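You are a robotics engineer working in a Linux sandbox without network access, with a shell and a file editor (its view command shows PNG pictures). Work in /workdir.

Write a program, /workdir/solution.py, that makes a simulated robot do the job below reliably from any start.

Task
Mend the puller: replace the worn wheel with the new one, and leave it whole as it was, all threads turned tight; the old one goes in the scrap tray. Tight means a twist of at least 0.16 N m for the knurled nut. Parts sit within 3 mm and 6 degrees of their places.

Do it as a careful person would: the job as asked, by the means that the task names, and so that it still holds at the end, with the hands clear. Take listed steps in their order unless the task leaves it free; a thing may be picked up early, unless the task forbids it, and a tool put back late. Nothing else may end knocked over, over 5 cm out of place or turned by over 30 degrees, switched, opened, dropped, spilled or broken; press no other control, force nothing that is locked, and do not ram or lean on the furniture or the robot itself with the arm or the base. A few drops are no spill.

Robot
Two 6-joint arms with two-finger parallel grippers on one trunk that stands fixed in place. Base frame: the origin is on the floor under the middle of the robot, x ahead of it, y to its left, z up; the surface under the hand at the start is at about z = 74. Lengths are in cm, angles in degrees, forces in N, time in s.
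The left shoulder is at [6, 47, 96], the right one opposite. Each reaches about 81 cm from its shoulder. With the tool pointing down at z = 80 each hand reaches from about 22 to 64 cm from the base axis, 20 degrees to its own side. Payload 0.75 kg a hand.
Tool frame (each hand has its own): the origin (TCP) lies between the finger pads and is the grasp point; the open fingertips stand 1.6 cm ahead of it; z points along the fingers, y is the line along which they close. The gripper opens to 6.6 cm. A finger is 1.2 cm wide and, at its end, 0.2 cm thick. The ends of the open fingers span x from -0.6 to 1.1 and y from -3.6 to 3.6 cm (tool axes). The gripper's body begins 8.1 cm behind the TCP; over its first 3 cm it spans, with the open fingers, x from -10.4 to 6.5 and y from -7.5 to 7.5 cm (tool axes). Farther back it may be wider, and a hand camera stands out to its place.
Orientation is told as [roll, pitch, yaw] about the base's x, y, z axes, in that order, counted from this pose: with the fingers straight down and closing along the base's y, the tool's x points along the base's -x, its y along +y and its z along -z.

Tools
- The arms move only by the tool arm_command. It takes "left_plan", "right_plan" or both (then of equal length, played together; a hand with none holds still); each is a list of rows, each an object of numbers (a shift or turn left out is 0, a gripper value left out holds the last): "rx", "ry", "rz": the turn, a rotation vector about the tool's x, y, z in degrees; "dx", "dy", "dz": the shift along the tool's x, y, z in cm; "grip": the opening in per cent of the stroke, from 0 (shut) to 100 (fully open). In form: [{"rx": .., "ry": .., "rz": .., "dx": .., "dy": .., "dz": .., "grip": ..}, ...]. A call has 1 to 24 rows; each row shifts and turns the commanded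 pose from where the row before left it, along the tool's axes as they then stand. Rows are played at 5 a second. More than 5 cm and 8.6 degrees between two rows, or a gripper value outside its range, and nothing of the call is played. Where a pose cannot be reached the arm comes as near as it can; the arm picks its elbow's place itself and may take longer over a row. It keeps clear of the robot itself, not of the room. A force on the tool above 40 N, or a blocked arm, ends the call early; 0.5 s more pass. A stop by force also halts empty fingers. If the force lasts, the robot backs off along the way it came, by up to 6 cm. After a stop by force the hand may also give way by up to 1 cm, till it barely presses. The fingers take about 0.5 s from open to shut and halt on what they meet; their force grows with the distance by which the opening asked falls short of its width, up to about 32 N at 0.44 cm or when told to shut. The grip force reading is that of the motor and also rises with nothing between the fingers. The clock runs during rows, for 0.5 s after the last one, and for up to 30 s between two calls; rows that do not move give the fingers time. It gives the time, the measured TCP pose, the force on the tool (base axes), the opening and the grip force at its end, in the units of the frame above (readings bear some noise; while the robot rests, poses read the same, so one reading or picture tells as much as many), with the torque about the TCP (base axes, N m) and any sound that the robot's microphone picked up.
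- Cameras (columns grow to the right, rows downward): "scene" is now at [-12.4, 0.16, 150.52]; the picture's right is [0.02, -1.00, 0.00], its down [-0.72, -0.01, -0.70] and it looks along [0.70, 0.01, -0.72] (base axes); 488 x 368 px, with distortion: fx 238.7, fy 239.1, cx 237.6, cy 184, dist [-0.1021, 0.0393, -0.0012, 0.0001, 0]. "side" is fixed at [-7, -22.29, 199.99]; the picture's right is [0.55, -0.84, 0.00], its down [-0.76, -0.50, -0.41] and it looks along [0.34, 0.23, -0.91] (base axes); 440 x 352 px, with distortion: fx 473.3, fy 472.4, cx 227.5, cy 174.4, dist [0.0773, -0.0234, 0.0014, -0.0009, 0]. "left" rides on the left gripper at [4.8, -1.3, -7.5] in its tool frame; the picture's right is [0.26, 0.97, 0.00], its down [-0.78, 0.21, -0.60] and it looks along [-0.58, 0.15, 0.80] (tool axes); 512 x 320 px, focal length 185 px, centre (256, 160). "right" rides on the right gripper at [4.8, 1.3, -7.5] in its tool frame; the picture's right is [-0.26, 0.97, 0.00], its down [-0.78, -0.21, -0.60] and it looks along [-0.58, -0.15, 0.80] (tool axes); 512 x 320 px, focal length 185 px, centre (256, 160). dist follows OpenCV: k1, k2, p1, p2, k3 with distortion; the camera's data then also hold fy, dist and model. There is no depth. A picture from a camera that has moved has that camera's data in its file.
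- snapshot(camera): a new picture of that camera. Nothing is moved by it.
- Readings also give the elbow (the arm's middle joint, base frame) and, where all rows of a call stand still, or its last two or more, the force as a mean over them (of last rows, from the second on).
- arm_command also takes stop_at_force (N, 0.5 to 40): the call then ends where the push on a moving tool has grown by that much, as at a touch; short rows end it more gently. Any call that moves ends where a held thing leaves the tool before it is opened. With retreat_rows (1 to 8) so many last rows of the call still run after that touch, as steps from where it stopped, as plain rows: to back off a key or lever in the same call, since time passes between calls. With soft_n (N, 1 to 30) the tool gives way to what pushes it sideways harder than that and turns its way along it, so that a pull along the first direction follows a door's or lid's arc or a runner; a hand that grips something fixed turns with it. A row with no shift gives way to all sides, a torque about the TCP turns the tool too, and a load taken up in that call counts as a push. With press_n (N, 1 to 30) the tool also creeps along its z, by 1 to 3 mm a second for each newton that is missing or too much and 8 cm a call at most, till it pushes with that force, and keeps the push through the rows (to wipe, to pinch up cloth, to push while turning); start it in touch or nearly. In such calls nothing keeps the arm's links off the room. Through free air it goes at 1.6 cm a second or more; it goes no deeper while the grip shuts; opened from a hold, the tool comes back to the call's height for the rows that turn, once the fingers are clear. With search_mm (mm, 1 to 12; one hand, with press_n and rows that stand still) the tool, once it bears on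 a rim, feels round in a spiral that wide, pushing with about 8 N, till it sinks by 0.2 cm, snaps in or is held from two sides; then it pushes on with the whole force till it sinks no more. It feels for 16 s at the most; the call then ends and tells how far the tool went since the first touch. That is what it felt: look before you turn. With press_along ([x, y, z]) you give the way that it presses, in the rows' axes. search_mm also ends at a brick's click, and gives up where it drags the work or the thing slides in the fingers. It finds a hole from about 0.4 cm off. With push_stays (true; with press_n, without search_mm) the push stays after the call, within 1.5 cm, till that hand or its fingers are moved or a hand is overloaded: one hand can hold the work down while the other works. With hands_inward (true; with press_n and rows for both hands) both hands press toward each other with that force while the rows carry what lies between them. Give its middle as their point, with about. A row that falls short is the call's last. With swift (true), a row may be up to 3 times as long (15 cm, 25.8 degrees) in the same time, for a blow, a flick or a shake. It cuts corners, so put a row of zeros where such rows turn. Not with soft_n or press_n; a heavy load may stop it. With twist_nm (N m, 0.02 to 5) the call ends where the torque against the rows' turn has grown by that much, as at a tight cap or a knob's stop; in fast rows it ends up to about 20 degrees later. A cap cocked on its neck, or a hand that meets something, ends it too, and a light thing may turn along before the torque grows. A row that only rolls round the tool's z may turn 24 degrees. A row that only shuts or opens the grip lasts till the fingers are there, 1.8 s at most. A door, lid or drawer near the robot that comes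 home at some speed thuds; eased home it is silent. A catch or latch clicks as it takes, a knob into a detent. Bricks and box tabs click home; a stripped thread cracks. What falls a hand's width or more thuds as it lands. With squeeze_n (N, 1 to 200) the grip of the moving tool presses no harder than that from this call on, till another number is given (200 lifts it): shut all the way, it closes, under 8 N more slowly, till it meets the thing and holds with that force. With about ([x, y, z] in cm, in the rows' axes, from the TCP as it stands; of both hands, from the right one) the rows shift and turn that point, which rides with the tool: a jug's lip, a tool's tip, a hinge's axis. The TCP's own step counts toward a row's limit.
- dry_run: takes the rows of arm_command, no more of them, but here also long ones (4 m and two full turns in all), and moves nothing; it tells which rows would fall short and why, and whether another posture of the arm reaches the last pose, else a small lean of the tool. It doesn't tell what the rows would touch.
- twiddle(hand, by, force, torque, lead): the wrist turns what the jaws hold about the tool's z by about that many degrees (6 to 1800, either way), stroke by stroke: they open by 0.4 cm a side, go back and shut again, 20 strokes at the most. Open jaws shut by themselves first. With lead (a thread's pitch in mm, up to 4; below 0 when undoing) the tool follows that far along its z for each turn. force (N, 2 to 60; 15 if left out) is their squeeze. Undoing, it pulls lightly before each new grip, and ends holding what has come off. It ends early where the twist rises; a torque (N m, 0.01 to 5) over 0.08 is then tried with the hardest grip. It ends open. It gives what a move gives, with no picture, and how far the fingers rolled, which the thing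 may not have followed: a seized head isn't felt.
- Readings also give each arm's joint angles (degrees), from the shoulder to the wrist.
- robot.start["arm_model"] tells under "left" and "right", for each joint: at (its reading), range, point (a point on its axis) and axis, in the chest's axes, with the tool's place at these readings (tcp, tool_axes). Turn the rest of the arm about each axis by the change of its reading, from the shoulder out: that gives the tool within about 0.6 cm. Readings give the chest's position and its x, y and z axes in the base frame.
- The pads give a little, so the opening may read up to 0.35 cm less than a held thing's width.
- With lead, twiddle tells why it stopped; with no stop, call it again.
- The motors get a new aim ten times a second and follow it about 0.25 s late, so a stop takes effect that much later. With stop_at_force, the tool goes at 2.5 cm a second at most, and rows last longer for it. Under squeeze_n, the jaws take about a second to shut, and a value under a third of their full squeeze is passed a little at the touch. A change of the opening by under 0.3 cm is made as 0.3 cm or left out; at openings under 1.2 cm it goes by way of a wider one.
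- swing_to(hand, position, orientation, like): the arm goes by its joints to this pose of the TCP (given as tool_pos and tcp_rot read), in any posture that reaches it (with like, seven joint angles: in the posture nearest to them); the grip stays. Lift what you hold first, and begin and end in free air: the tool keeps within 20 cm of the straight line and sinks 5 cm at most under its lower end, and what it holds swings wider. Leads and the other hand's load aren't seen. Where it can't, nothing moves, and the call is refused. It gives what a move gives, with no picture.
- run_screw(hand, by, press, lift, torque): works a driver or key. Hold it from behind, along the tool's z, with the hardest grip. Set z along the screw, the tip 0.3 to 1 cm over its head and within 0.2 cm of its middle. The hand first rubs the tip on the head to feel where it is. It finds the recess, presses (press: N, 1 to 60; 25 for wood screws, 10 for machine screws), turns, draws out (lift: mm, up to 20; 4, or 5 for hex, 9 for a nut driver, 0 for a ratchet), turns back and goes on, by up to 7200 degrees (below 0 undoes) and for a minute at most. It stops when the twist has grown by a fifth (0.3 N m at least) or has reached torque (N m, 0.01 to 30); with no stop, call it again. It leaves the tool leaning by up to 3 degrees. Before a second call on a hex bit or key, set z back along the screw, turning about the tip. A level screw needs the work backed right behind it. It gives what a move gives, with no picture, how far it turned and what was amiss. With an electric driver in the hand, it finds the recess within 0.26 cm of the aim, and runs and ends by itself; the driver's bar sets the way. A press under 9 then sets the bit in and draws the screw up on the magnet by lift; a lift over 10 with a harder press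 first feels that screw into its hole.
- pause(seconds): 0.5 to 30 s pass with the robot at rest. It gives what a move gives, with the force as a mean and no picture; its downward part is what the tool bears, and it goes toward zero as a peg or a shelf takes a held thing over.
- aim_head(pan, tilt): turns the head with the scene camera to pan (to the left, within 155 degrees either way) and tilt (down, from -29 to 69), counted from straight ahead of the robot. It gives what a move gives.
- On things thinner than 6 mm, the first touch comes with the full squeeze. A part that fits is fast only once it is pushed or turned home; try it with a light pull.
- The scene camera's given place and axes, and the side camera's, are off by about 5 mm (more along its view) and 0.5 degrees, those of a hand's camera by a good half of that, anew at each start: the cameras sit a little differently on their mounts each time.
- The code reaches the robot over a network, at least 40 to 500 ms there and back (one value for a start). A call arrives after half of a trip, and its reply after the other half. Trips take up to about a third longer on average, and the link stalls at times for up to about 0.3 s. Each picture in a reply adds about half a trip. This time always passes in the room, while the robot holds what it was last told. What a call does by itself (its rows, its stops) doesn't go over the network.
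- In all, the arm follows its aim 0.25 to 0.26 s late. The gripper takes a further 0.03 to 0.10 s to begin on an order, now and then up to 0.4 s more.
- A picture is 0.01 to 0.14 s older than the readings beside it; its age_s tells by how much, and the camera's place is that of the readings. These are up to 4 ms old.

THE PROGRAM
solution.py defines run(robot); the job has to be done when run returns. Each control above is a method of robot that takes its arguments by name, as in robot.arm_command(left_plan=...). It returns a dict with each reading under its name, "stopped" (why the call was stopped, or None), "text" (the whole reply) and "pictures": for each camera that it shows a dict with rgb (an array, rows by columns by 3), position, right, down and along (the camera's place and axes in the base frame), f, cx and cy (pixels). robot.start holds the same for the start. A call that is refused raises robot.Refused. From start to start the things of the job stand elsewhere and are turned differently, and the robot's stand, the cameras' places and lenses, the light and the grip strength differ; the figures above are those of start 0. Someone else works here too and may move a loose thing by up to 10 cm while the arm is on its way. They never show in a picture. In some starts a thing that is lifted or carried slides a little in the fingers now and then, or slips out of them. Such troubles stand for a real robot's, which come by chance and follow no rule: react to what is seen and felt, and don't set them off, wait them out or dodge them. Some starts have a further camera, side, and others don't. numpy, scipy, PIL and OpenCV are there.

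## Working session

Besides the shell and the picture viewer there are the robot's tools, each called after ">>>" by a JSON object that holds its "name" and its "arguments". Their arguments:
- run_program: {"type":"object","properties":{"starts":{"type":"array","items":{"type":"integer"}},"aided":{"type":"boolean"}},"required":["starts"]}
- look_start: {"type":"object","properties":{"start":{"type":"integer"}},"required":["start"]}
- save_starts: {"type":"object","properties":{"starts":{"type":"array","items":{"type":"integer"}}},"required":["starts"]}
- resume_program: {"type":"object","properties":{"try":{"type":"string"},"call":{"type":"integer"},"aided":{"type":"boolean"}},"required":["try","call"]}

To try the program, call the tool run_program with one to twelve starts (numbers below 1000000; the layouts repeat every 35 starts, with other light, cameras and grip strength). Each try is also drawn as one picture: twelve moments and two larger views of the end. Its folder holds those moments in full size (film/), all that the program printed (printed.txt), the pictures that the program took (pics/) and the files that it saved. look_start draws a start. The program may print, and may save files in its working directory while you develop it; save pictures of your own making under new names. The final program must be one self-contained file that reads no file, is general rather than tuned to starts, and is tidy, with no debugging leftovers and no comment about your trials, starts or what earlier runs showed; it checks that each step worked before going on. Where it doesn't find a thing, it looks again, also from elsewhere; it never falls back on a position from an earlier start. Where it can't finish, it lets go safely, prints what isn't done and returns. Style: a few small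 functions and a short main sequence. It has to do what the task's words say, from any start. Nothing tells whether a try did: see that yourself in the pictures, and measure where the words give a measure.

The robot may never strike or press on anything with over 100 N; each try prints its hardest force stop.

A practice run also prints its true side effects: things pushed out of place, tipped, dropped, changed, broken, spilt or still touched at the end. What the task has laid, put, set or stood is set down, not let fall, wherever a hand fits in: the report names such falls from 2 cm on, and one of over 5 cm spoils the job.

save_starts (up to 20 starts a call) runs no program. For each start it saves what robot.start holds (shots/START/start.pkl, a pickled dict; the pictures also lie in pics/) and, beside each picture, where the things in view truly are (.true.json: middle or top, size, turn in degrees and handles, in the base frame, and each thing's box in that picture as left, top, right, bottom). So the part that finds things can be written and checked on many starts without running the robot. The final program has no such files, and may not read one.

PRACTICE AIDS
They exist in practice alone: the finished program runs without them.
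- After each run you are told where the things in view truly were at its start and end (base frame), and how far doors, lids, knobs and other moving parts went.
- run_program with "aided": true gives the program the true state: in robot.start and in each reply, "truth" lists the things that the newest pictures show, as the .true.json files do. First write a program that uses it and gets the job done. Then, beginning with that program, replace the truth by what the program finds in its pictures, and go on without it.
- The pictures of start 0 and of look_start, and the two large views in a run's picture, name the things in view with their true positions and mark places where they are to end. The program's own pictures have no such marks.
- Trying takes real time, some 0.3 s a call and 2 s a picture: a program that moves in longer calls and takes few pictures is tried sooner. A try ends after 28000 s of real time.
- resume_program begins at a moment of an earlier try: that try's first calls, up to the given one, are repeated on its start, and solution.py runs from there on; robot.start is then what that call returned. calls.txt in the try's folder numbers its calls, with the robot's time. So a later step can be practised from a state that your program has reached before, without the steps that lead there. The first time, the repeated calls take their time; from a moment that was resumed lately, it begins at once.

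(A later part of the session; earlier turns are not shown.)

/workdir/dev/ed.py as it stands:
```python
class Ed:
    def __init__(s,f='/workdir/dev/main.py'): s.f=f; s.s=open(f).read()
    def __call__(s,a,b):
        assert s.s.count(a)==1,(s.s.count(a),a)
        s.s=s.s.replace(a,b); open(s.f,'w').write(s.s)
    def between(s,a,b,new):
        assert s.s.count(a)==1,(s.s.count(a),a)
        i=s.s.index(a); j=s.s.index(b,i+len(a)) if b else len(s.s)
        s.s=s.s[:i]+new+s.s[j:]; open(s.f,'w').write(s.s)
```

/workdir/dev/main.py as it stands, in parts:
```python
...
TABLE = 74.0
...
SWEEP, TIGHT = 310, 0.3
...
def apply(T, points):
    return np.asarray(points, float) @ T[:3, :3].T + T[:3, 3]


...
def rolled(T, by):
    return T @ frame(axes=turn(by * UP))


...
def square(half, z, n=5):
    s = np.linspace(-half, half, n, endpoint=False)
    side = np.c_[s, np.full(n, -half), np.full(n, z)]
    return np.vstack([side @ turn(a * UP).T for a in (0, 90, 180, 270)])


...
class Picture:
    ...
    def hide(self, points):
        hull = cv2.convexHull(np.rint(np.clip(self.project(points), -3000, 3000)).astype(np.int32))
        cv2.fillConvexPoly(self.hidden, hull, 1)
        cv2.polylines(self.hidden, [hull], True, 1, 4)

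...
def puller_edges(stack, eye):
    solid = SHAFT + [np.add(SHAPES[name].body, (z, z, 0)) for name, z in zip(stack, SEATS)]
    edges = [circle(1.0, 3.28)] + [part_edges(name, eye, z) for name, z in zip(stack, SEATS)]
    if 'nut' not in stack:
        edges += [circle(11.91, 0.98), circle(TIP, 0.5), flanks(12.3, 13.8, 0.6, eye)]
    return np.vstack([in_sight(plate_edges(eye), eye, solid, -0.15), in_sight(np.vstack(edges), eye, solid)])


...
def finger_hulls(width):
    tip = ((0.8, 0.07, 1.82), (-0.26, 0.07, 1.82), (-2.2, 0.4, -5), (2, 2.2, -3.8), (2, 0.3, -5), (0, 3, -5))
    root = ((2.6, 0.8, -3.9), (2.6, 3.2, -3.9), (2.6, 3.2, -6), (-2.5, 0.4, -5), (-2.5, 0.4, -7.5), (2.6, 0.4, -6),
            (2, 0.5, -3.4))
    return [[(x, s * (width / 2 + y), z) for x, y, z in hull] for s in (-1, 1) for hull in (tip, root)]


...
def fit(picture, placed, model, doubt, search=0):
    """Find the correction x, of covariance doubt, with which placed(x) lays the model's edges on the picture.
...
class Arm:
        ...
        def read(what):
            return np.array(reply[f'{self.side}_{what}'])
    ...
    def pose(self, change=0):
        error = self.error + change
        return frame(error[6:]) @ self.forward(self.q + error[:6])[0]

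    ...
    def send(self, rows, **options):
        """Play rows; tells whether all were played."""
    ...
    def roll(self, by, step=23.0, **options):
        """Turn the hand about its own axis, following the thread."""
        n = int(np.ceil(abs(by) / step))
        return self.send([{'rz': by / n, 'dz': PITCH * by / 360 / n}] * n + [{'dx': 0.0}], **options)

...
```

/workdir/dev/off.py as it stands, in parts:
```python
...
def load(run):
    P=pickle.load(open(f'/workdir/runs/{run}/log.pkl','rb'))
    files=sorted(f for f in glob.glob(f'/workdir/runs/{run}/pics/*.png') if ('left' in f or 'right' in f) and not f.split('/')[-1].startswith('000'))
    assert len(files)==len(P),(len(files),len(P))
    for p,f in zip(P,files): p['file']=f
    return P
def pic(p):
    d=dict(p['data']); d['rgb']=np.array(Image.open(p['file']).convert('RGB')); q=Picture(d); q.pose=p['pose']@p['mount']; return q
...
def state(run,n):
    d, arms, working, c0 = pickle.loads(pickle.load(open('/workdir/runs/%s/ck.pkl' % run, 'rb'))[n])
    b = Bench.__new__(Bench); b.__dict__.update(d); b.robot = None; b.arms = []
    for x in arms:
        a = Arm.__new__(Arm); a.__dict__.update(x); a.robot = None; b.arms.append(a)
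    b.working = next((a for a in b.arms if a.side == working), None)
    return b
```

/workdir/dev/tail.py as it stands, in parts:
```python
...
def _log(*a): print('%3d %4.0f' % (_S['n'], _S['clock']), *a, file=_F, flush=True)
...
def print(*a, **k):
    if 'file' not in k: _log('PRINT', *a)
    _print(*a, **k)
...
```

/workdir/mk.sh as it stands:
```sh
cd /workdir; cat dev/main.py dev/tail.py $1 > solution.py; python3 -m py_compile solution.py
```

View /workdir/v/a.png

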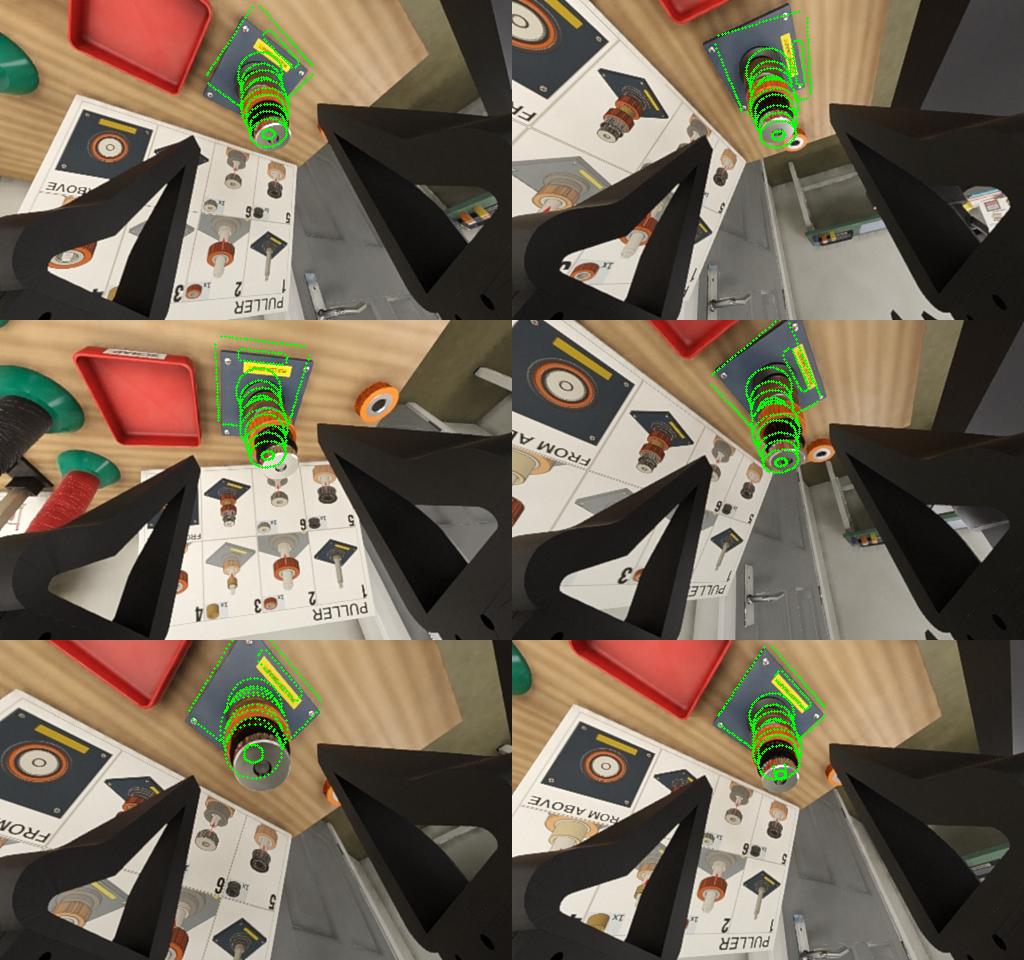

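```bash
cd /workdir && cat > /tmp/e.py <<'EOF'
import sys; sys.path.insert(0,'/workdir/dev')
from ed import Ed
e=Ed()
e('''def fit(picture, placed, model, doubt, search=0):
    """Find the correction x, of covariance doubt, with which placed(x) lays the model's edges on the picture.

    Gives x, its new covariance and the share of the edges in view that were met.
    """
    x, hold = np.zeros(len(doubt)), inv(doubt)
''','''def fit(picture, placed, model, doubt, search=0, x=0):
    """Find the correction x, of covariance doubt, with which placed(x) lays the model's edges on the picture.

    Gives x, its new covariance and the share of the edges in view that were met.
    """
    x, hold = x + np.zeros(len(doubt)), inv(doubt)
''')
EOF
python3 /tmp/e.py; cat > dev/t6.py <<'EOF'
from off import *
import time
rng=np.random.default_rng(0)
cases=[]
for run in ('021_start1','021_start2','021_start3'):
    P=load(run); ck=pickle.load(open(f'/workdir/runs/{run}/ck.pkl','rb'))
    for p in P[1:]:
        if p['held'] or p['n'] not in ck: continue
        b=state(run,p['n']); a=b.working
        if not a.calibrated: continue
        T=a.pose()
        if T[2,3]-TABLE<17 or norm(T[:2,3]-b.axis[:2])>9: continue
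        cases.append((run,p,b,a))
print(len(cases))
D0=np.diag(np.square([1.5, 1, 1.5, 2, 2, 4, 1.5, 1.5, 0.7]))
def strategies(q,placed,model,doubt,search):
    out={}
    out['whole']=fit(q,placed,model,doubt,search)
    x0,_,s0=fit(q,placed,lambda e:(lambda E:E[E[:,2]<0.9])(model(e)),doubt,search)
    out['plate']=fit(q,placed,model,doubt,0,x0)
    out['plate8']=fit(q,placed,model,doubt,8,x0)
    return out
rows=[]
for run,p,b,a in cases:
    q=pic(p)
    for h in finger_hulls(a.width): q.hide(apply(inv(a.mount),h))
    model=lambda e:puller_edges(p['stack'],e)
    xt,_,st=fit(q,lambda x:inv(a.pose(x)@a.mount)@b.puller,model,D0*0.05,0)
    if st<0.75: continue
    Tt=a.pose(xt)
    for k in range(3):
        d=rng.multivariate_normal(np.zeros(9),D0*0.8)
        placed=lambda x:inv(a.pose(xt+d+x)@a.mount)@b.puller
        t=time.time(); o=strategies(q,placed,model,D0,33)
        r=[st]
        for x,_,s in o.values():
            r+= [norm(apply(placed(x),(0,0,12))-apply(placed(-d),(0,0,12)))+norm(apply(placed(x),(0,0,0))-apply(placed(-d),(0,0,0))),s]
        rows.append(r)
R=np.array(rows); print(len(R),time.time()-t,'true share',np.percentile(R[:,0],[0,10,50]))
for i,n in enumerate(o):
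    ok=R[:,1+2*i]<0.6; print(n,ok.mean(),'good shares',np.percentile(R[ok,2+2*i],[0,5,50]),'bad',np.sort(R[~ok,2+2*i])[-8:])
best=R[:,2::2].argmax(1); err=R[np.arange(len(R)),1+2*best]; sh=R[:,2::2].max(1); print((err<0.6).mean(), np.c_[err,sh,R[:,0]][err>=0.6].T)
EOF
cd dev && python3 t6.py
```

```text
33
90 0.5953092575073242 true share [0.76 0.85 0.9 ]
whole 0.5888888888888889 good shares [0.52 0.78 0.91] bad [0.64 0.64 0.65 0.66 0.66 0.66 0.69 0.78]
plate 0.7666666666666667 good shares [0.65 0.82 0.91] bad [0.52 0.53 0.57 0.58 0.59 0.65 0.75 0.8 ]
plate8 0.8555555555555555 good shares [0.82 0.84 0.91] bad [0.3  0.34 0.36 0.39 0.39 0.58 0.59 0.79]
0.8777777777777778 [[ 5.58 12.51 12.   11.73  8.73  1.89  5.15  0.67  1.49  1.19  5.83]
 [ 0.34  0.38  0.21  0.39  0.27  0.38  0.27  0.59  0.61  0.8   0.35]
 [ 0.96  0.94  0.89  0.94  0.93  0.9   0.94  0.89  0.76  0.76  0.76]]
```

```bash
cd /workdir && cat > /tmp/e.py <<'EOF'
import sys; sys.path.insert(0,'/workdir/dev')
from ed import Ed
e=Ed()
e('''def fit_part(picture''','''def fit_puller(picture, placed, stack, doubt, search):
    """As fit, for the puller; where that fits poorly, it begins again with the plate alone, from other guesses."""
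    def plate(eye):
        edges = puller_edges(stack, eye)
        return edges[edges[:, 2] < 0.9]
    best = fit(picture, placed, lambda eye: puller_edges(stack, eye), doubt, search)
    for guess in np.linspace(0, 1.2, 8)[:, None] * np.random.default_rng(0).multivariate_normal(0 * doubt[0], doubt, 8):
        if best[2] > 0.82:
            break
        x, _, _ = fit(picture, placed, plate, doubt, search + 8, guess)
        best = max(best, fit(picture, placed, lambda eye: puller_edges(stack, eye), doubt, 8, x), key=lambda f: f[2])
    return best


def fit_part(picture''')
e('''        x, doubt, share = fit(picture, lambda x: inv(self.pose(x) @ self.mount) @ bench.puller,
                              lambda eye: puller_edges(bench.stack, eye), doubt, search)
        if share < 0.6:
            return None
''','''        x, doubt, share = fit_puller(picture, lambda x: inv(self.pose(x) @ self.mount) @ bench.puller,
                                     bench.stack, doubt, search)
        if share < 0.7:
            self.doubt = self.doubt + 0.1 * self.DOUBT
            return None
''')
e('''    PLAY = np.array([0.12, 0.52, 0.36, 0.12, 0.18, 0.12])
''','''    PLAY = np.array([0.12, 0.52, 0.36, 0.12, 0.18, 0.12])
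    DOUBT = np.diag(np.square([1.5, 1, 1.5, 2, 2, 4, 1.5, 1.5, 0.7]))
''')
e("np.zeros(9), np.diag(np.square([1.5, 1, 1.5, 2, 2, 4, 1.5, 1.5, 0.7]))","np.zeros(9), self.DOUBT")
e('''    def pose(self, change=0):''','''    def roll_angle(self, q):
        """How far the last joint has turned the hand about the tool's z."""
        return q[5] * np.sign(self.axes[5] @ self.home[:3, 2])

    def pose(self, change=0):''')
e("ends.insert(1, rolled(ends[0], self.q[5]))","ends.insert(1, rolled(ends[0], -self.roll_angle(self.q)))")
e('''    def roll(self, by, step=23.0, **options):
        """Turn the hand about its own axis, following the thread."""
        n = int(np.ceil(abs(by) / step))
''','''    def roll_to(self, angle, step=23.0, **options):
        """Turn the hand about its own axis, following the thread; tells whether it got there."""
        by = angle - self.roll_angle(self.q)
        n = int(abs(by) / step) + 1
''')
e("arm.roll(roll + arm.q[5])","arm.roll_to(roll)")
e("        arm.roll(-SWEEP)\n","        arm.roll_to(-SWEEP / 2)\n")
e("            arm.roll(arm.q[5])\n            return\n","            arm.roll_to(0)\n            return\n")
e("            arm.roll(arm.q[5])\n            return check","            arm.roll_to(0)\n            return check")
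e("arm.roll(arm.q[5] + SWEEP / 2, press_n=5)","arm.roll_to(SWEEP / 2, press_n=5)")
e('''    for _ in range(12):
        if arm.q[5] < -169:
            break
        arm.roll(3)
''','''    for _ in range(12):
        if arm.roll_angle(arm.q) > 169:
            break
        arm.send([{'rz': 3.0}, {'dx': 0.0}])
''')
e("not arm.roll(SWEEP, step=13.5, twist_nm=0.2)","not arm.roll_to(SWEEP / 2, step=13.7, twist_nm=0.2)")
e=Ed('/workdir/dev/tail.py')
e('''    if len(r[0]) in (3, 9): _log('   fit%d share %.2f' % (len(r[0]), r[2]), r[0])
    return r
''','''    if len(r[0]) == 3: _log('   fit%d share %.2f' % (len(r[0]), r[2]), r[0])
    return r
_fp = fit_puller
def fit_puller(*a, **k):
    r = _fp(*a, **k); _log('   fit9 share %.2f' % r[2], r[0]); return r
''')
e=Ed('/workdir/dev/t6.py')
e.between("    out['whole']","    return out","    out['new']=fit_puller(q,placed,p['stack'],doubt,search)\n")
EOF
python3 /tmp/e.py; sh mk.sh; cd dev && python3 t6.py
cat > /workdir/sm.py <<'EOF'
"""summary of runs: python3 sm.py 022"""
import sys,glob,re,numpy as np
for d in sorted(glob.glob('/workdir/runs/%s_*'%sys.argv[1]),key=lambda s:int(s.split('start')[-1])):
    try: L=open(d+'/log.txt').read().split('\n')
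    except Exception: print(d,'no log'); continue
    sh=[float(l.split('share')[1].split()[0]) for l in L if 'fit9' in l]
    ps=[float(re.findall(r',([\d.]+)\)',l)[-1]) for l in L if 'fit_part' in l]
    F=[np.array(re.findall(r'F \[(.*?)\]',l)[0].split(),float) for l in L if ' move ' in l]
    tw=[re.findall(r'\[(.*?)\]',l)[0].split(',')[2].strip() for l in L if 'roll 3 ' in l]
    plans=[re.findall(r'plan (.*?) -> \(([\d.]+),(\w)\w+,(\d+),(-?\d+)',l) for l in L if ' plan ' in l]
    print('##',d.split('/')[-1],'t',L[-2].split()[1] if len(L)>2 else '','fit9 min',sorted(sh)[:3],'part min',sorted(ps)[:3],'Fmax %.0f'%max([np.linalg.norm(f) for f in F]+[0]),'twist',' '.join(tw))
    print('   ',' '.join('%s:%s%s/%s(%.0f)'%(p[0][0][:3],p[0][2],p[0][3],p[0][4],float(p[0][1])) for p in plans if p))
    for i,l in enumerate(L):
        if ('PRINT' in l or '!!' in l and 'torque grew' not in l or l.startswith('<run') or 'Error' in l): print('   ',l[:170])
EOF
python3 /workdir/sm.py 021 | cut -c1-200 | head -8
```

```text
33
90 0.3711884021759033 true share [0.76 0.85 0.9 ]
new 0.9444444444444444 good shares [0.82 0.84 0.91] bad [0.29 0.54 0.59 0.61 0.79]
0.9444444444444444 [[0.98 0.67 1.49 0.85 5.78]
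 [0.54 0.59 0.61 0.79 0.29]
 [0.89 0.89 0.76 0.76 0.76]]
## 021_start1 t 577 fit9 min [0.76, 0.79, 0.82] part min [0.8, 0.82, 0.82] Fmax 16 twist 0.06 0.28 0.37
    nut:l0/0(7) pul:l10/0(3) whe:l10/0(3) sle:l10/0(5) wor:r30/0(19) new:l30/-60(8) sle:l10/45(2) whe:l10/0(0) pul:l10/0(0) nut:l0/0(2)
## 021_start2 t 562 fit9 min [0.6, 0.69, 0.77] part min [0.57, 0.62, 0.65] Fmax 16 twist 0.03 0.35
    nut:l0/0(10) pul:l10/0(4) whe:l10/0(5) sle:l20/0(6) wor:r30/-30(19) new:r30/0(7) sle:r10/-30(1) whe:r20/0(1) pul:r10/0(1) nut:l0/0(8)
## 021_start3 t 226 fit9 min [0.47, 0.52, 0.55] part min [0.74, 0.86, 0.91] Fmax 16 twist 
    nut:r0/0(11) nut:r0/0(8) nut:r0/0(8) nut:r0/0(8) nut:r0/0(8) nut:r0/0(8) nut:r0/0(8)
     13   27 PRINT Setback: the stack does not look as it should.
     19   35 PRINT Setback: the stack does not look as it should.
```

>>> {"name": "run_program", "arguments": {"starts": [3,4,5,6,7,10,26,32], "aided": true}}

```text
start 3: the program ran to its end; ended at 777 s after 387 calls; force stops 0; side effects: none; picture: runs/022_start3/film.png
truly, at the start (base frame, cm): wheel middle [37.0, 18.6, 75.1], turned 126.0 degrees; wheel middle [38.5, 0.5, 83.1], turned -90.0 degrees; toothed pulley middle [38.5, 0.5, 85.2], turned -90.0 degrees; knurled nut middle [38.5, 0.5, 87.3], turned -90.0 degrees; worn wheel middle [38.5, 0.5, 78.5], turned -90.0 degrees; scrap tray top [39.5, -14.7, 74.4], turned -90.0 degrees; binding thread cone middle [28.5, -29.2, 82.4], turned -40.0 degrees; binding thread cone middle [41.0, -29.2, 82.4], turned 10.0 degrees; scrap tray middle [39.5, -14.7, 75.5], turned -90.0 degrees; binding thread cone middle [53.5, -29.2, 82.4], turned -90.0 degrees; puller leaflet middle [61.3, 1.2, 87.3], turned -85.0 degrees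; square post middle [50.0, -39.7, 86.6], turned -90.0 degrees; square post middle [56.0, -39.7, 86.6], turned -90.0 degrees; post holder middle [53.0, -39.7, 75.6], turned 0.0 degrees
truly, at the end (base frame, cm): wheel middle [38.5, 0.5, 78.5], turned -156.0 degrees; spacer sleeve middle [38.5, 0.5, 80.8], turned -88.0 degrees; wheel middle [38.5, 0.5, 83.1], turned -83.0 degrees; toothed pulley middle [38.5, 0.5, 85.2], turned -59.0 degrees; knurled nut middle [38.5, 0.5, 87.3], turned 53.0 degrees; worn wheel middle [39.3, -14.5, 75.5], turned 33.0 degrees; scrap tray top [39.8, -14.4, 74.4], turned -90.0 degrees; binding thread cone middle [28.5, -29.2, 82.4], turned -40.0 degrees; binding thread cone middle [41.0, -29.4, 82.4], turned 10.0 degrees; square post middle [50.0, -39.7, 86.6], turned -90.0 degrees; square post middle [56.0, -39.7, 86.6], turned -90.0 degrees; binding thread cone middle [53.5, -29.2, 82.4], turned -90.0 degrees; scrap tray middle [39.8, -14.4, 75.5], turned -90.0 degrees; thread guide bar middle [27.0, -58.2, 75.8], turned -90.0 degrees; bar rest middle [27.0, -58.2, 74.7], turned -90.0 degrees; post holder middle [53.0, -39.7, 75.6], turned 0.0 degrees
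truly, parts that move: door lever turns from 0 (shut) to 40 (open) degrees: -0 at the start, -0 to -0 on the way, -0 at the end
Setback: the worn wheel slipped out of the fingers.
Setback: the nut slipped out of the fingers.
Setback: the fingers did not close on the nut.
Setback: the fingers did not close on the nut.
Setback: the fingers did not close on the nut.

start 4: the program ran to its end; ended at 619 s after 321 calls; force stops 0; side effects: none; picture: runs/022_start4/film.png
truly, at the start (base frame, cm): wheel middle [45.2, 6.8, 75.1], turned 50.0 degrees; wheel middle [43.5, -9.5, 83.1], turned -90.0 degrees; toothed pulley middle [43.5, -9.5, 85.2], turned -90.0 degrees; knurled nut middle [43.5, -9.5, 87.3], turned -90.0 degrees; worn wheel middle [43.5, -9.5, 78.5], turned -90.0 degrees; scrap tray top [44.5, -24.7, 74.4], turned -90.0 degrees; binding thread cone middle [33.5, -39.2, 82.4], turned -40.0 degrees; binding thread cone middle [46.0, -39.2, 82.4], turned 10.0 degrees; scrap tray middle [44.5, -24.7, 75.5], turned -90.0 degrees
truly, at the end (base frame, cm): wheel middle [43.5, -9.5, 78.5], turned 12.0 degrees; spacer sleeve middle [43.5, -9.5, 80.8], turned -61.0 degrees; wheel middle [43.5, -9.5, 83.1], turned -90.0 degrees; toothed pulley middle [43.5, -9.5, 85.2], turned -84.0 degrees; knurled nut middle [43.5, -9.5, 87.4], turned 55.0 degrees; worn wheel middle [45.0, -24.1, 75.5], turned -132.0 degrees; scrap tray top [44.6, -24.7, 74.4], turned -90.0 degrees; binding thread cone middle [33.5, -39.2, 82.4], turned -40.0 degrees; binding thread cone middle [46.0, -39.2, 82.4], turned 10.0 degrees; scrap tray middle [44.6, -24.7, 75.5], turned -90.0 degrees; square post middle [55.0, -49.7, 86.6], turned -90.0 degrees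; binding thread cone middle [58.5, -39.2, 82.4], turned -90.0 degrees; square post middle [61.0, -49.7, 86.6], turned -90.0 degrees
truly, parts that move: door lever turns from 0 (shut) to 40 (open) degrees: -0 at the start, -0 to -0 on the way, -0 at the end
Setback: the new wheel slipped out of the fingers.
Setback: the sleeve is not seen in its place.

start 5: the program ran to its end; ended at 469 s after 277 calls; force stops 0; side effects: none; picture: runs/022_start5/film.png
truly, at the start (base frame, cm): wheel middle [42.4, -6.5, 75.1], turned 75.0 degrees; wheel middle [43.5, 5.5, 83.1], turned -90.0 degrees; toothed pulley middle [43.5, 5.5, 85.2], turned -90.0 degrees; knurled nut middle [43.5, 5.5, 87.3], turned -90.0 degrees; worn wheel middle [43.5, 5.5, 78.5], turned -90.0 degrees; scrap tray top [34.8, 20.8, 74.4], turned -173.0 degrees; binding thread cone middle [33.5, -24.2, 82.4], turned -40.0 degrees; binding thread cone middle [46.0, -24.2, 82.4], turned 10.0 degrees; binding thread cone middle [58.5, -24.2, 82.4], turned -90.0 degrees; scrap tray middle [34.8, 20.8, 75.5], turned -173.0 degrees; square post middle [55.0, -34.7, 86.6], turned -90.0 degrees; square post middle [61.0, -34.7, 86.6], turned -90.0 degrees; post holder middle [58.0, -34.7, 75.6], turned 0.0 degrees; puller leaflet middle [68.8, 6.6, 87.3], turned -91.0 degrees
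truly, at the end (base frame, cm): wheel middle [43.6, 5.5, 78.5], turned 123.0 degrees; spacer sleeve middle [43.5, 5.5, 80.8], turned 12.0 degrees; wheel middle [43.5, 5.5, 83.1], turned -89.0 degrees; toothed pulley middle [55.4, 13.4, 75.0], turned -76.0 degrees; knurled nut middle [31.5, 7.0, 75.0], turned 131.0 degrees; worn wheel middle [34.3, 20.7, 75.5], turned 35.0 degrees; scrap tray top [34.9, 20.7, 74.4], turned -173.0 degrees; puller leaflet middle [68.8, 6.6, 87.3], turned -91.0 degrees; scrap tray middle [34.9, 20.7, 75.5], turned -173.0 degrees; binding thread cone middle [33.5, -24.2, 82.4], turned -40.0 degrees; binding thread cone middle [46.0, -24.2, 82.4], turned 10.0 degrees; square post middle [55.0, -34.7, 86.6], turned -90.0 degrees; thread guide bar middle [32.0, -53.2, 75.8], turned -90.0 degrees; binding thread cone middle [58.5, -24.2, 82.4], turned -90.0 degrees; bar rest middle [32.0, -53.2, 74.7], turned -90.0 degrees; square post middle [61.0, -34.7, 86.6], turned -90.0 degrees
truly, parts that move: door lever turns from 0 (shut) to 40 (open) degrees: -0 at the start, -0 to -0 on the way, -0 at the end
Setback: the sleeve slipped out of the fingers.
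Setback: the tray is not where it was.
Setback: the tray is not where it was.
Setback: the pulley is not where it was.
Setback: the pulley is not where it was.
Setback: the pulley is not where it was.
Setback: the pulley is not where it was.
Setback: the pulley is not where it was.
Setback: the pulley is not where it was.
Setback: the pulley is not where it was.
<run_path>.Stuck: the pulley could not be moved

start 6: the program ran to its end; ended at 535 s after 308 calls; force stops 0; side effects: none; picture: runs/022_start6/film.png
truly, at the start (base frame, cm): wheel middle [36.1, 16.1, 75.1], turned -113.0 degrees; wheel middle [48.5, 10.5, 83.1], turned -90.0 degrees; toothed pulley middle [48.5, 10.5, 85.2], turned -90.0 degrees; knurled nut middle [48.5, 10.5, 87.3], turned -90.0 degrees; worn wheel middle [48.5, 10.5, 78.5], turned -90.0 degrees; scrap tray top [49.5, -4.7, 74.4], turned -90.0 degrees; binding thread cone middle [38.5, -19.2, 82.4], turned -40.0 degrees; binding thread cone middle [51.0, -19.2, 82.4], turned 10.0 degrees; scrap tray middle [49.5, -4.7, 75.5], turned -90.0 degrees
truly, at the end (base frame, cm): wheel middle [48.5, 10.5, 78.5], turned -137.0 degrees; spacer sleeve middle [48.5, 10.5, 80.8], turned -90.0 degrees; wheel middle [48.5, 10.5, 83.1], turned -96.0 degrees; toothed pulley middle [48.5, 10.5, 85.2], turned -91.0 degrees; knurled nut middle [48.5, 10.5, 87.3], turned 147.0 degrees; worn wheel middle [49.4, -4.8, 75.5], turned -131.0 degrees; scrap tray top [49.5, -4.7, 74.4], turned -90.0 degrees; binding thread cone middle [38.5, -19.2, 82.4], turned -40.0 degrees; thread guide bar middle [37.0, -48.2, 75.8], turned -90.0 degrees; binding thread cone middle [51.0, -19.2, 82.4], turned 10.0 degrees; bar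 rest middle [37.0, -48.2, 74.7], turned -90.0 degrees; square post middle [60.0, -29.7, 86.6], turned -90.0 degrees
truly, parts that move: door lever turns from 0 (shut) to 40 (open) degrees: -0 at the start, -0 to -0 on the way, -0 at the end
Setback: the wheel does not slide down the shaft.

start 7: the program ran to its end; ended at 444 s after 269 calls; force stops 0; side effects: none; picture: runs/022_start7/film.png
truly, at the start (base frame, cm): wheel middle [37.9, 14.4, 75.1], turned -30.0 degrees; wheel middle [38.5, 0.5, 83.1], turned -90.0 degrees; toothed pulley middle [38.5, 0.5, 85.2], turned -90.0 degrees; knurled nut middle [38.5, 0.5, 87.3], turned -90.0 degrees; worn wheel middle [38.5, 0.5, 78.5], turned -90.0 degrees; scrap tray top [39.5, -14.7, 74.4], turned -90.0 degrees; binding thread cone middle [28.5, -29.2, 82.4], turned -40.0 degrees; binding thread cone middle [41.0, -29.2, 82.4], turned 10.0 degrees; scrap tray middle [39.5, -14.7, 75.5], turned -90.0 degrees; binding thread cone middle [53.5, -29.2, 82.4], turned -90.0 degrees; square post middle [50.0, -39.7, 86.6], turned -90.0 degrees; square post middle [56.0, -39.7, 86.6], turned -90.0 degrees; puller leaflet middle [65.6, -0.3, 87.3], turned -85.0 degrees; post holder middle [53.0, -39.7, 75.6], turned 0.0 degrees
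truly, at the end (base frame, cm): wheel middle [38.5, 0.5, 78.5], turned -25.0 degrees; spacer sleeve middle [38.5, 0.5, 80.8], turned -64.0 degrees; wheel middle [38.5, 0.5, 83.1], turned -88.0 degrees; toothed pulley middle [26.6, -1.5, 75.0], turned -101.0 degrees; knurled nut middle [29.2, 10.7, 75.0], turned 174.0 degrees; worn wheel middle [40.0, -14.5, 75.5], turned -153.0 degrees; scrap tray top [39.7, -14.5, 74.4], turned -90.0 degrees; scrap tray middle [39.7, -14.5, 75.5], turned -90.0 degrees; binding thread cone middle [28.5, -29.2, 82.4], turned -40.0 degrees; binding thread cone middle [41.0, -29.2, 82.4], turned 10.0 degrees; square post middle [50.0, -39.7, 86.6], turned -90.0 degrees; square post middle [56.0, -39.7, 86.6], turned -90.0 degrees; puller leaflet middle [65.6, -0.3, 87.3], turned -85.0 degrees; binding thread cone middle [53.5, -29.2, 82.4], turned -90.0 degrees; thread guide bar middle [27.0, -58.2, 75.8], turned -90.0 degrees; bar rest middle [27.0, -58.2, 74.7], turned -90.0 degrees
Setback: the pulley is not where it was.
Setback: the pulley is not where it was.
Setback: the pulley is not where it was.
Setback: the pulley is not where it was.
Setback: the pulley is not where it was.
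Setback: the pulley is not where it was.
Setback: the pulley is not where it was.
<run_path>.Stuck: the pulley could not be moved

start 10: the program ran to its end; ended at 192 s after 100 calls; force stops 0; side effects: none; picture: runs/022_start10/film.png
truly, at the start (base frame, cm): wheel middle [28.1, 17.2, 75.1], turned -82.0 degrees; wheel middle [33.9, 27.6, 83.1], turned -45.0 degrees; toothed pulley middle [33.9, 27.6, 85.2], turned -45.0 degrees; knurled nut middle [33.9, 27.6, 87.3], turned -45.0 degrees; worn wheel middle [33.9, 27.6, 78.5], turned -45.0 degrees; scrap tray top [45.4, 17.5, 74.4], turned -45.0 degrees; puller leaflet middle [54.3, 46.2, 87.3], turned -40.0 degrees; door lever middle [28.5, 79.6, 102.1], turned to -0.0 degrees (shut 0.0, open 40.0); scrap tray middle [45.4, 17.5, 75.5], turned -45.0 degrees
truly, at the end (base frame, cm): wheel middle [28.1, 17.2, 75.1], turned -82.0 degrees; spacer sleeve middle [33.9, 27.6, 80.8], turned -45.0 degrees; wheel middle [33.9, 27.6, 83.1], turned -45.0 degrees; toothed pulley middle [33.9, 27.6, 85.2], turned -45.0 degrees; knurled nut middle [33.9, 27.5, 88.4], turned 5.0 degrees; worn wheel middle [33.9, 27.6, 78.5], turned -45.0 degrees; scrap tray top [45.4, 17.5, 74.4], turned -45.0 degrees; scrap tray middle [45.4, 17.5, 75.5], turned -45.0 degrees; puller leaflet middle [54.3, 46.2, 87.3], turned -40.0 degrees; binding thread cone middle [56.7, 8.3, 82.4], turned 55.0 degrees; binding thread cone middle [47.9, -0.5, 82.4], turned 5.0 degrees; binding thread cone middle [65.5, 17.2, 82.4], turned -45.0 degrees; square post middle [70.5, 7.3, 86.6], turned -45.0 degrees; square post middle [74.7, 11.5, 86.6], turned -45.0 degrees
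truly, parts that move: door lever turns from 0 (shut) to 40 (open) degrees: -0 at the start, -0 to -0 on the way, -0 at the end
<run_path>.Stuck: the nut does not come off

start 26: the program ran to its end; ended at 413 s after 238 calls; force stops 0; side effects: none; picture: runs/022_start26/film.png
truly, at the start (base frame, cm): wheel middle [48.1, 6.8, 75.1], turned -104.0 degrees; spacer sleeve middle [38.5, 0.5, 80.8], turned -90.0 degrees; wheel middle [38.5, 0.5, 83.1], turned -90.0 degrees; toothed pulley middle [38.5, 0.5, 85.2], turned -90.0 degrees; knurled nut middle [38.5, 0.5, 87.3], turned -90.0 degrees; worn wheel middle [38.5, 0.5, 78.5], turned -90.0 degrees; scrap tray top [39.5, -14.7, 74.4], turned -90.0 degrees; binding thread cone middle [28.5, -29.2, 82.4], turned -40.0 degrees; binding thread cone middle [41.0, -29.2, 82.4], turned 10.0 degrees; scrap tray middle [39.5, -14.7, 75.5], turned -90.0 degrees; binding thread cone middle [53.5, -29.2, 82.4], turned -90.0 degrees; square post middle [50.0, -39.7, 86.6], turned -90.0 degrees; puller leaflet middle [63.6, 0.8, 87.3], turned -91.0 degrees; square post middle [56.0, -39.7, 86.6], turned -90.0 degrees; post holder middle [53.0, -39.7, 75.6], turned 0.0 degrees
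truly, at the end (base frame, cm): wheel middle [38.5, 0.5, 78.5], turned -70.0 degrees; spacer sleeve middle [23.0, -4.3, 75.2], turned -115.0 degrees; wheel middle [29.5, 10.8, 75.1], turned -91.0 degrees; toothed pulley middle [26.7, 0.3, 75.0], turned -98.0 degrees; knurled nut middle [40.1, 12.3, 75.0], turned 67.0 degrees; worn wheel middle [40.2, -14.7, 75.5], turned -158.0 degrees; scrap tray top [39.7, -14.5, 74.4], turned -90.0 degrees; scrap tray middle [39.7, -14.5, 75.5], turned -90.0 degrees; binding thread cone middle [28.5, -29.2, 82.4], turned -40.0 degrees; binding thread cone middle [41.0, -29.2, 82.4], turned 10.0 degrees; square post middle [50.0, -39.7, 86.6], turned -90.0 degrees; square post middle [56.0, -39.7, 86.6], turned -90.0 degrees; binding thread cone middle [53.5, -29.2, 82.4], turned -90.0 degrees; puller leaflet middle [63.6, 0.8, 87.3], turned -91.0 degrees; thread guide bar middle [27.0, -58.2, 75.8], turned -90.0 degrees; bar rest middle [27.0, -58.2, 74.7], turned -90.0 degrees
truly, parts that move: door lever turns from 0 (shut) to 40 (open) degrees: -0 at the start, -0 to -0 on the way, -0 at the end
Setback: the sleeve is not where it was.
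Setback: the left arm was held up on its way.
Setback: the left arm was held up on its way.
Setback: the left arm was held up on its way.
Setback: the left arm was held up on its way.
Setback: the left arm was held up on its way.
Setback: the left arm was held up on its way.
<run_path>.Stuck: the sleeve could not be moved

start 32: the program ran to its end; ended at 425 s after 272 calls; force stops 0; side effects: none; picture: runs/022_start32/film.png
truly, at the start (base frame, cm): wheel middle [38.5, 16.9, 75.1], turned -169.0 degrees; spacer sleeve middle [43.5, 0.5, 80.8], turned -90.0 degrees; wheel middle [43.5, 0.5, 83.1], turned -90.0 degrees; toothed pulley middle [43.5, 0.5, 85.2], turned -90.0 degrees; knurled nut middle [43.5, 0.5, 87.3], turned -90.0 degrees; worn wheel middle [43.5, 0.5, 78.5], turned -90.0 degrees; scrap tray top [44.5, -14.7, 74.4], turned -90.0 degrees; binding thread cone middle [33.5, -29.2, 82.4], turned -40.0 degrees; binding thread cone middle [46.0, -29.2, 82.4], turned 10.0 degrees; scrap tray middle [44.5, -14.7, 75.5], turned -90.0 degrees; binding thread cone middle [58.5, -29.2, 82.4], turned -90.0 degrees; square post middle [55.0, -39.7, 86.6], turned -90.0 degrees; square post middle [61.0, -39.7, 86.6], turned -90.0 degrees; puller leaflet middle [70.9, -1.1, 87.3], turned -87.0 degrees
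truly, at the end (base frame, cm): wheel middle [43.5, 0.5, 78.5], turned -162.0 degrees; spacer sleeve middle [43.5, 0.5, 80.8], turned 15.0 degrees; wheel middle [43.5, 0.5, 83.1], turned -86.0 degrees; toothed pulley middle [31.9, -6.0, 75.0], turned -97.0 degrees; knurled nut middle [31.6, 3.1, 75.0], turned 109.0 degrees; worn wheel middle [45.1, -14.9, 75.5], turned -158.0 degrees; scrap tray top [44.6, -14.6, 74.4], turned -90.0 degrees; scrap tray middle [44.6, -14.6, 75.5], turned -90.0 degrees; binding thread cone middle [33.5, -29.2, 82.4], turned -40.0 degrees; binding thread cone middle [46.0, -29.2, 82.4], turned 10.0 degrees; square post middle [55.0, -39.7, 86.6], turned -90.0 degrees; binding thread cone middle [58.5, -29.2, 82.4], turned -90.0 degrees; puller leaflet middle [70.9, -1.1, 87.3], turned -87.0 degrees; square post middle [61.0, -39.7, 86.6], turned -90.0 degrees; thread guide bar middle [32.0, -58.2, 75.8], turned -90.0 degrees; bar rest middle [32.0, -58.2, 74.7], turned -90.0 degrees
truly, parts that move: door lever turns from 0 (shut) to 40 (open) degrees: -0 at the start, -0 to -0 on the way, -0 at the end
Setback: the pulley is not seen where it was laid.
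Setback: the pulley is not where it was.
Setback: the pulley is not where it was.
Setback: the pulley is not where it was.
Setback: the pulley is not where it was.
Setback: the pulley is not where it was.
Setback: the pulley is not where it was.
Setback: the pulley is not where it was.
<run_path>.Stuck: the pulley could not be moved
```

```bash
cd /workdir; python3 sm.py 022 | cut -c1-220
```

```text
## 022_start3 t 776 fit9 min [0.75, 0.76, 0.76] part min [0.71, 0.73, 0.76] Fmax 17 twist 0.15 0.29 0.53
    nut:r0/0(11) pul:r20/0(4) whe:r10/0(6) sle:l10/0(6) wor:r30/-30(20) wor:r30/-30(17) new:l30/-60(8) sle:l10/0(0) whe:l10/15(0) pul:l10/-15(1) nut:r0/-45(9)
    149  309    !! ['stopped in row 5 (right hand): the held thing left the tool; the commanded pose is now the measured one']
    149  309 PRINT Setback: the worn wheel slipped out of the fingers.
    309  627    !! ['stopped in row 12 (right hand): the held thing left the tool; the commanded pose is now the measured one']
    309  627 PRINT Setback: the nut slipped out of the fingers.
    324  651 PRINT Setback: the fingers did not close on the nut.
    340  681 PRINT Setback: the fingers did not close on the nut.
    362  727 PRINT Setback: the fingers did not close on the nut.
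## 022_start4 t 619 fit9 min [0.82, 0.89, 0.9] part min [0.28, 0.47, 0.68] Fmax 20 twist 0.12 0.32
    nut:r0/0(5) pul:r10/0(3) whe:r0/0(3) sle:r0/0(7) wor:r30/-45(15) new:r30/0(4) new:r30/0(4) sle:r0/15(0) whe:r0/0(0) pul:r10/0(0) nut:r0/0(0)
    158  312    !! ['stopped in row 5 (right hand): the held thing left the tool; the commanded pose is now the measured one']
    158  312 PRINT Setback: the new wheel slipped out of the fingers.
    208  395 PRINT Setback: the sleeve is not seen in its place.
## 022_start5 t 469 fit9 min [0.69, 0.75, 0.78] part min [0.1, 0.14, 0.17] Fmax 17 twist 
    nut:l0/0(8) pul:l10/0(4) whe:l10/0(4) sle:l30/-30(9) wor:l30/-30(17) wor:l30/0(16) wor:l30/0(17) new:r30/-45(6) sle:r30/-90(10) whe:l10/0(3) pul:l10/-15(0) pul:l40/0(35) pul:l40/0(35) pul:l40/0(35) pul:l40/0(35) pul:
    118  219    !! ['heard: thud', 'stopped in row 12 (left hand): the held thing left the tool; the commanded pose is now the measured one']
    118  219 PRINT Setback: the sleeve slipped out of the fingers.
    136  247 PRINT Setback: the tray is not where it was.
    143  261 PRINT Setback: the tray is not where it was.
    235  410 PRINT Setback: the pulley is not where it was.
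    243  421 PRINT Setback: the pulley is not where it was.
    249  430 PRINT Setback: the pulley is not where it was.
    255  438 PRINT Setback: the pulley is not where it was.
    263  449 PRINT Setback: the pulley is not where it was.
    269  458 PRINT Setback: the pulley is not where it was.
    277  469 PRINT Setback: the pulley is not where it was.
    <run_path>.Stuck: the pulley could not be moved
    277  469 PRINT <run_path>.Stuck: the pulley could not be moved
## 022_start6 t 535 fit9 min [0.8, 0.85, 0.9] part min [0.65, 0.74, 0.76] Fmax 18 twist 0.19 0.51
    nut:l0/0(7) pul:l10/0(3) whe:l10/0(3) sle:l10/0(4) wor:l30/30(14) new:l30/60(5) sle:l10/0(0) whe:l10/0(0) whe:l10/0(0) pul:l10/0(0) nut:l0/0(1)
    203  343 PRINT Setback: the wheel does not slide down the shaft.
    219  365    !! ["left hand out of reach, approached as far as the arm can: row 1 (row 1: the arm can't take that pose from this posture; short by 0.0 cm and 3.0 degrees)"
## 022_start7 t 443 fit9 min [0.79, 0.83, 0.84] part min [0.37, 0.41, 0.41] Fmax 16 twist 
    nut:l0/0(13) pul:l10/0(4) whe:l20/0(5) sle:l20/0(7) wor:r30/-30(20) new:l30/-45(7) sle:l20/15(3) whe:l20/0(2) pul:l10/0(0) pul:l10/0(0) pul:l10/0(0) pul:l10/0(0) pul:l10/0(0) pul:l10/0(0) pul:l10/0(0)
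    221  385 PRINT Setback: the pulley is not where it was.
    229  395 PRINT Setback: the pulley is not where it was.
    237  404 PRINT Setback: the pulley is not where it was.
    245  414 PRINT Setback: the pulley is not where it was.
    253  424 PRINT Setback: the pulley is not where it was.
    261  434 PRINT Setback: the pulley is not where it was.
    269  443 PRINT Setback: the pulley is not where it was.
    <run_path>.Stuck: the pulley could not be moved
    269  443 PRINT <run_path>.Stuck: the pulley could not be moved
## 022_start10 t 192 fit9 min [0.85, 0.88, 0.89] part min [] Fmax 5 twist 
    nut:l0/0(8)
    <run_path>.Stuck: the nut does not come off
    100  192 PRINT <run_path>.Stuck: the nut does not come off
## 022_start26 t 413 fit9 min [0.84, 0.84, 0.87] part min [0.78, 0.78, 0.79] Fmax 15 twist 
    nut:l0/0(11) pul:l10/0(3) whe:l10/0(3) sle:l20/0(4) wor:r30/-30(20) new:l30/-15(18) sle:l20/0(2) sle:l10/-45(1) sle:l10/-45(1) sle:l10/-30(1) sle:l10/-45(1) sle:l10/-45(1) sle:l10/-45(1)
    184  336 PRINT Setback: the sleeve is not where it was.
    193  348    !! ["left hand out of reach, approached as far as the arm can: row 1 (row 1: the arm would meet the robot's body; short by 0.4 cm and 0.0 degrees)"]
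    193  348 PRINT Setback: the left arm was held up on its way.
    202  362    !! ["left hand out of reach, approached as far as the arm can: row 2 (row 2: the arm would meet the robot's body; short by 0.8 cm and 0.0 degrees)"]
    202  362 PRINT Setback: the left arm was held up on its way.
    211  374    !! ["left hand out of reach, approached as far as the arm can: row 1 (row 1: the arm would meet the robot's body; short by 0.5 cm and 0.0 degrees)"]
    211  374 PRINT Setback: the left arm was held up on its way.
    220  387    !! ["left hand out of reach, approached as far as the arm can: row 2 (row 2: the arm would meet the robot's body; short by 0.9 cm and 0.0 degrees)"]
    220  387 PRINT Setback: the left arm was held up on its way.
    229  400    !! ["left hand out of reach, approached as far as the arm can: row 2 (row 2: the arm would meet the robot's body; short by 0.9 cm and 0.0 degrees)"]
    229  400 PRINT Setback: the left arm was held up on its way.
    238  413    !! ["left hand out of reach, approached as far as the arm can: row 1 (row 1: the arm would meet the robot's body; short by 0.7 cm and 0.0 degrees)"]
    238  413 PRINT Setback: the left arm was held up on its way.
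    <run_path>.Stuck: the sleeve could not be moved
    238  413 PRINT <run_path>.Stuck: the sleeve could not be moved
## 022_start32 t 424 fit9 min [0.84, 0.85, 0.86] part min [0.21, 0.3, 0.31] Fmax 16 twist 
    nut:l7/0(14) pul:l20/0(4) whe:l20/0(4) sle:l20/0(7) wor:r30/-30(20) new:l30/-45(7) sle:l20/-60(3) whe:l20/0(1) pul:l20/0(1) pul:l20/0(1) pul:l20/0(1) pul:l20/0(1) pul:l20/0(1) pul:l20/0(1) pul:l20/0(1)
     99  182 PRINT Setback: the pulley is not seen where it was laid.
    232  381 PRINT Setback: the pulley is not where it was.
    240  389 PRINT Setback: the pulley is not where it was.
    246  396 PRINT Setback: the pulley is not where it was.
    252  402 PRINT Setback: the pulley is not where it was.
    258  409 PRINT Setback: the pulley is not where it was.
    266  417 PRINT Setback: the pulley is not where it was.
    272  424 PRINT Setback: the pulley is not where it was.
    <run_path>.Stuck: the pulley could not be moved
    272  424 PRINT <run_path>.Stuck: the pulley could not be moved
```

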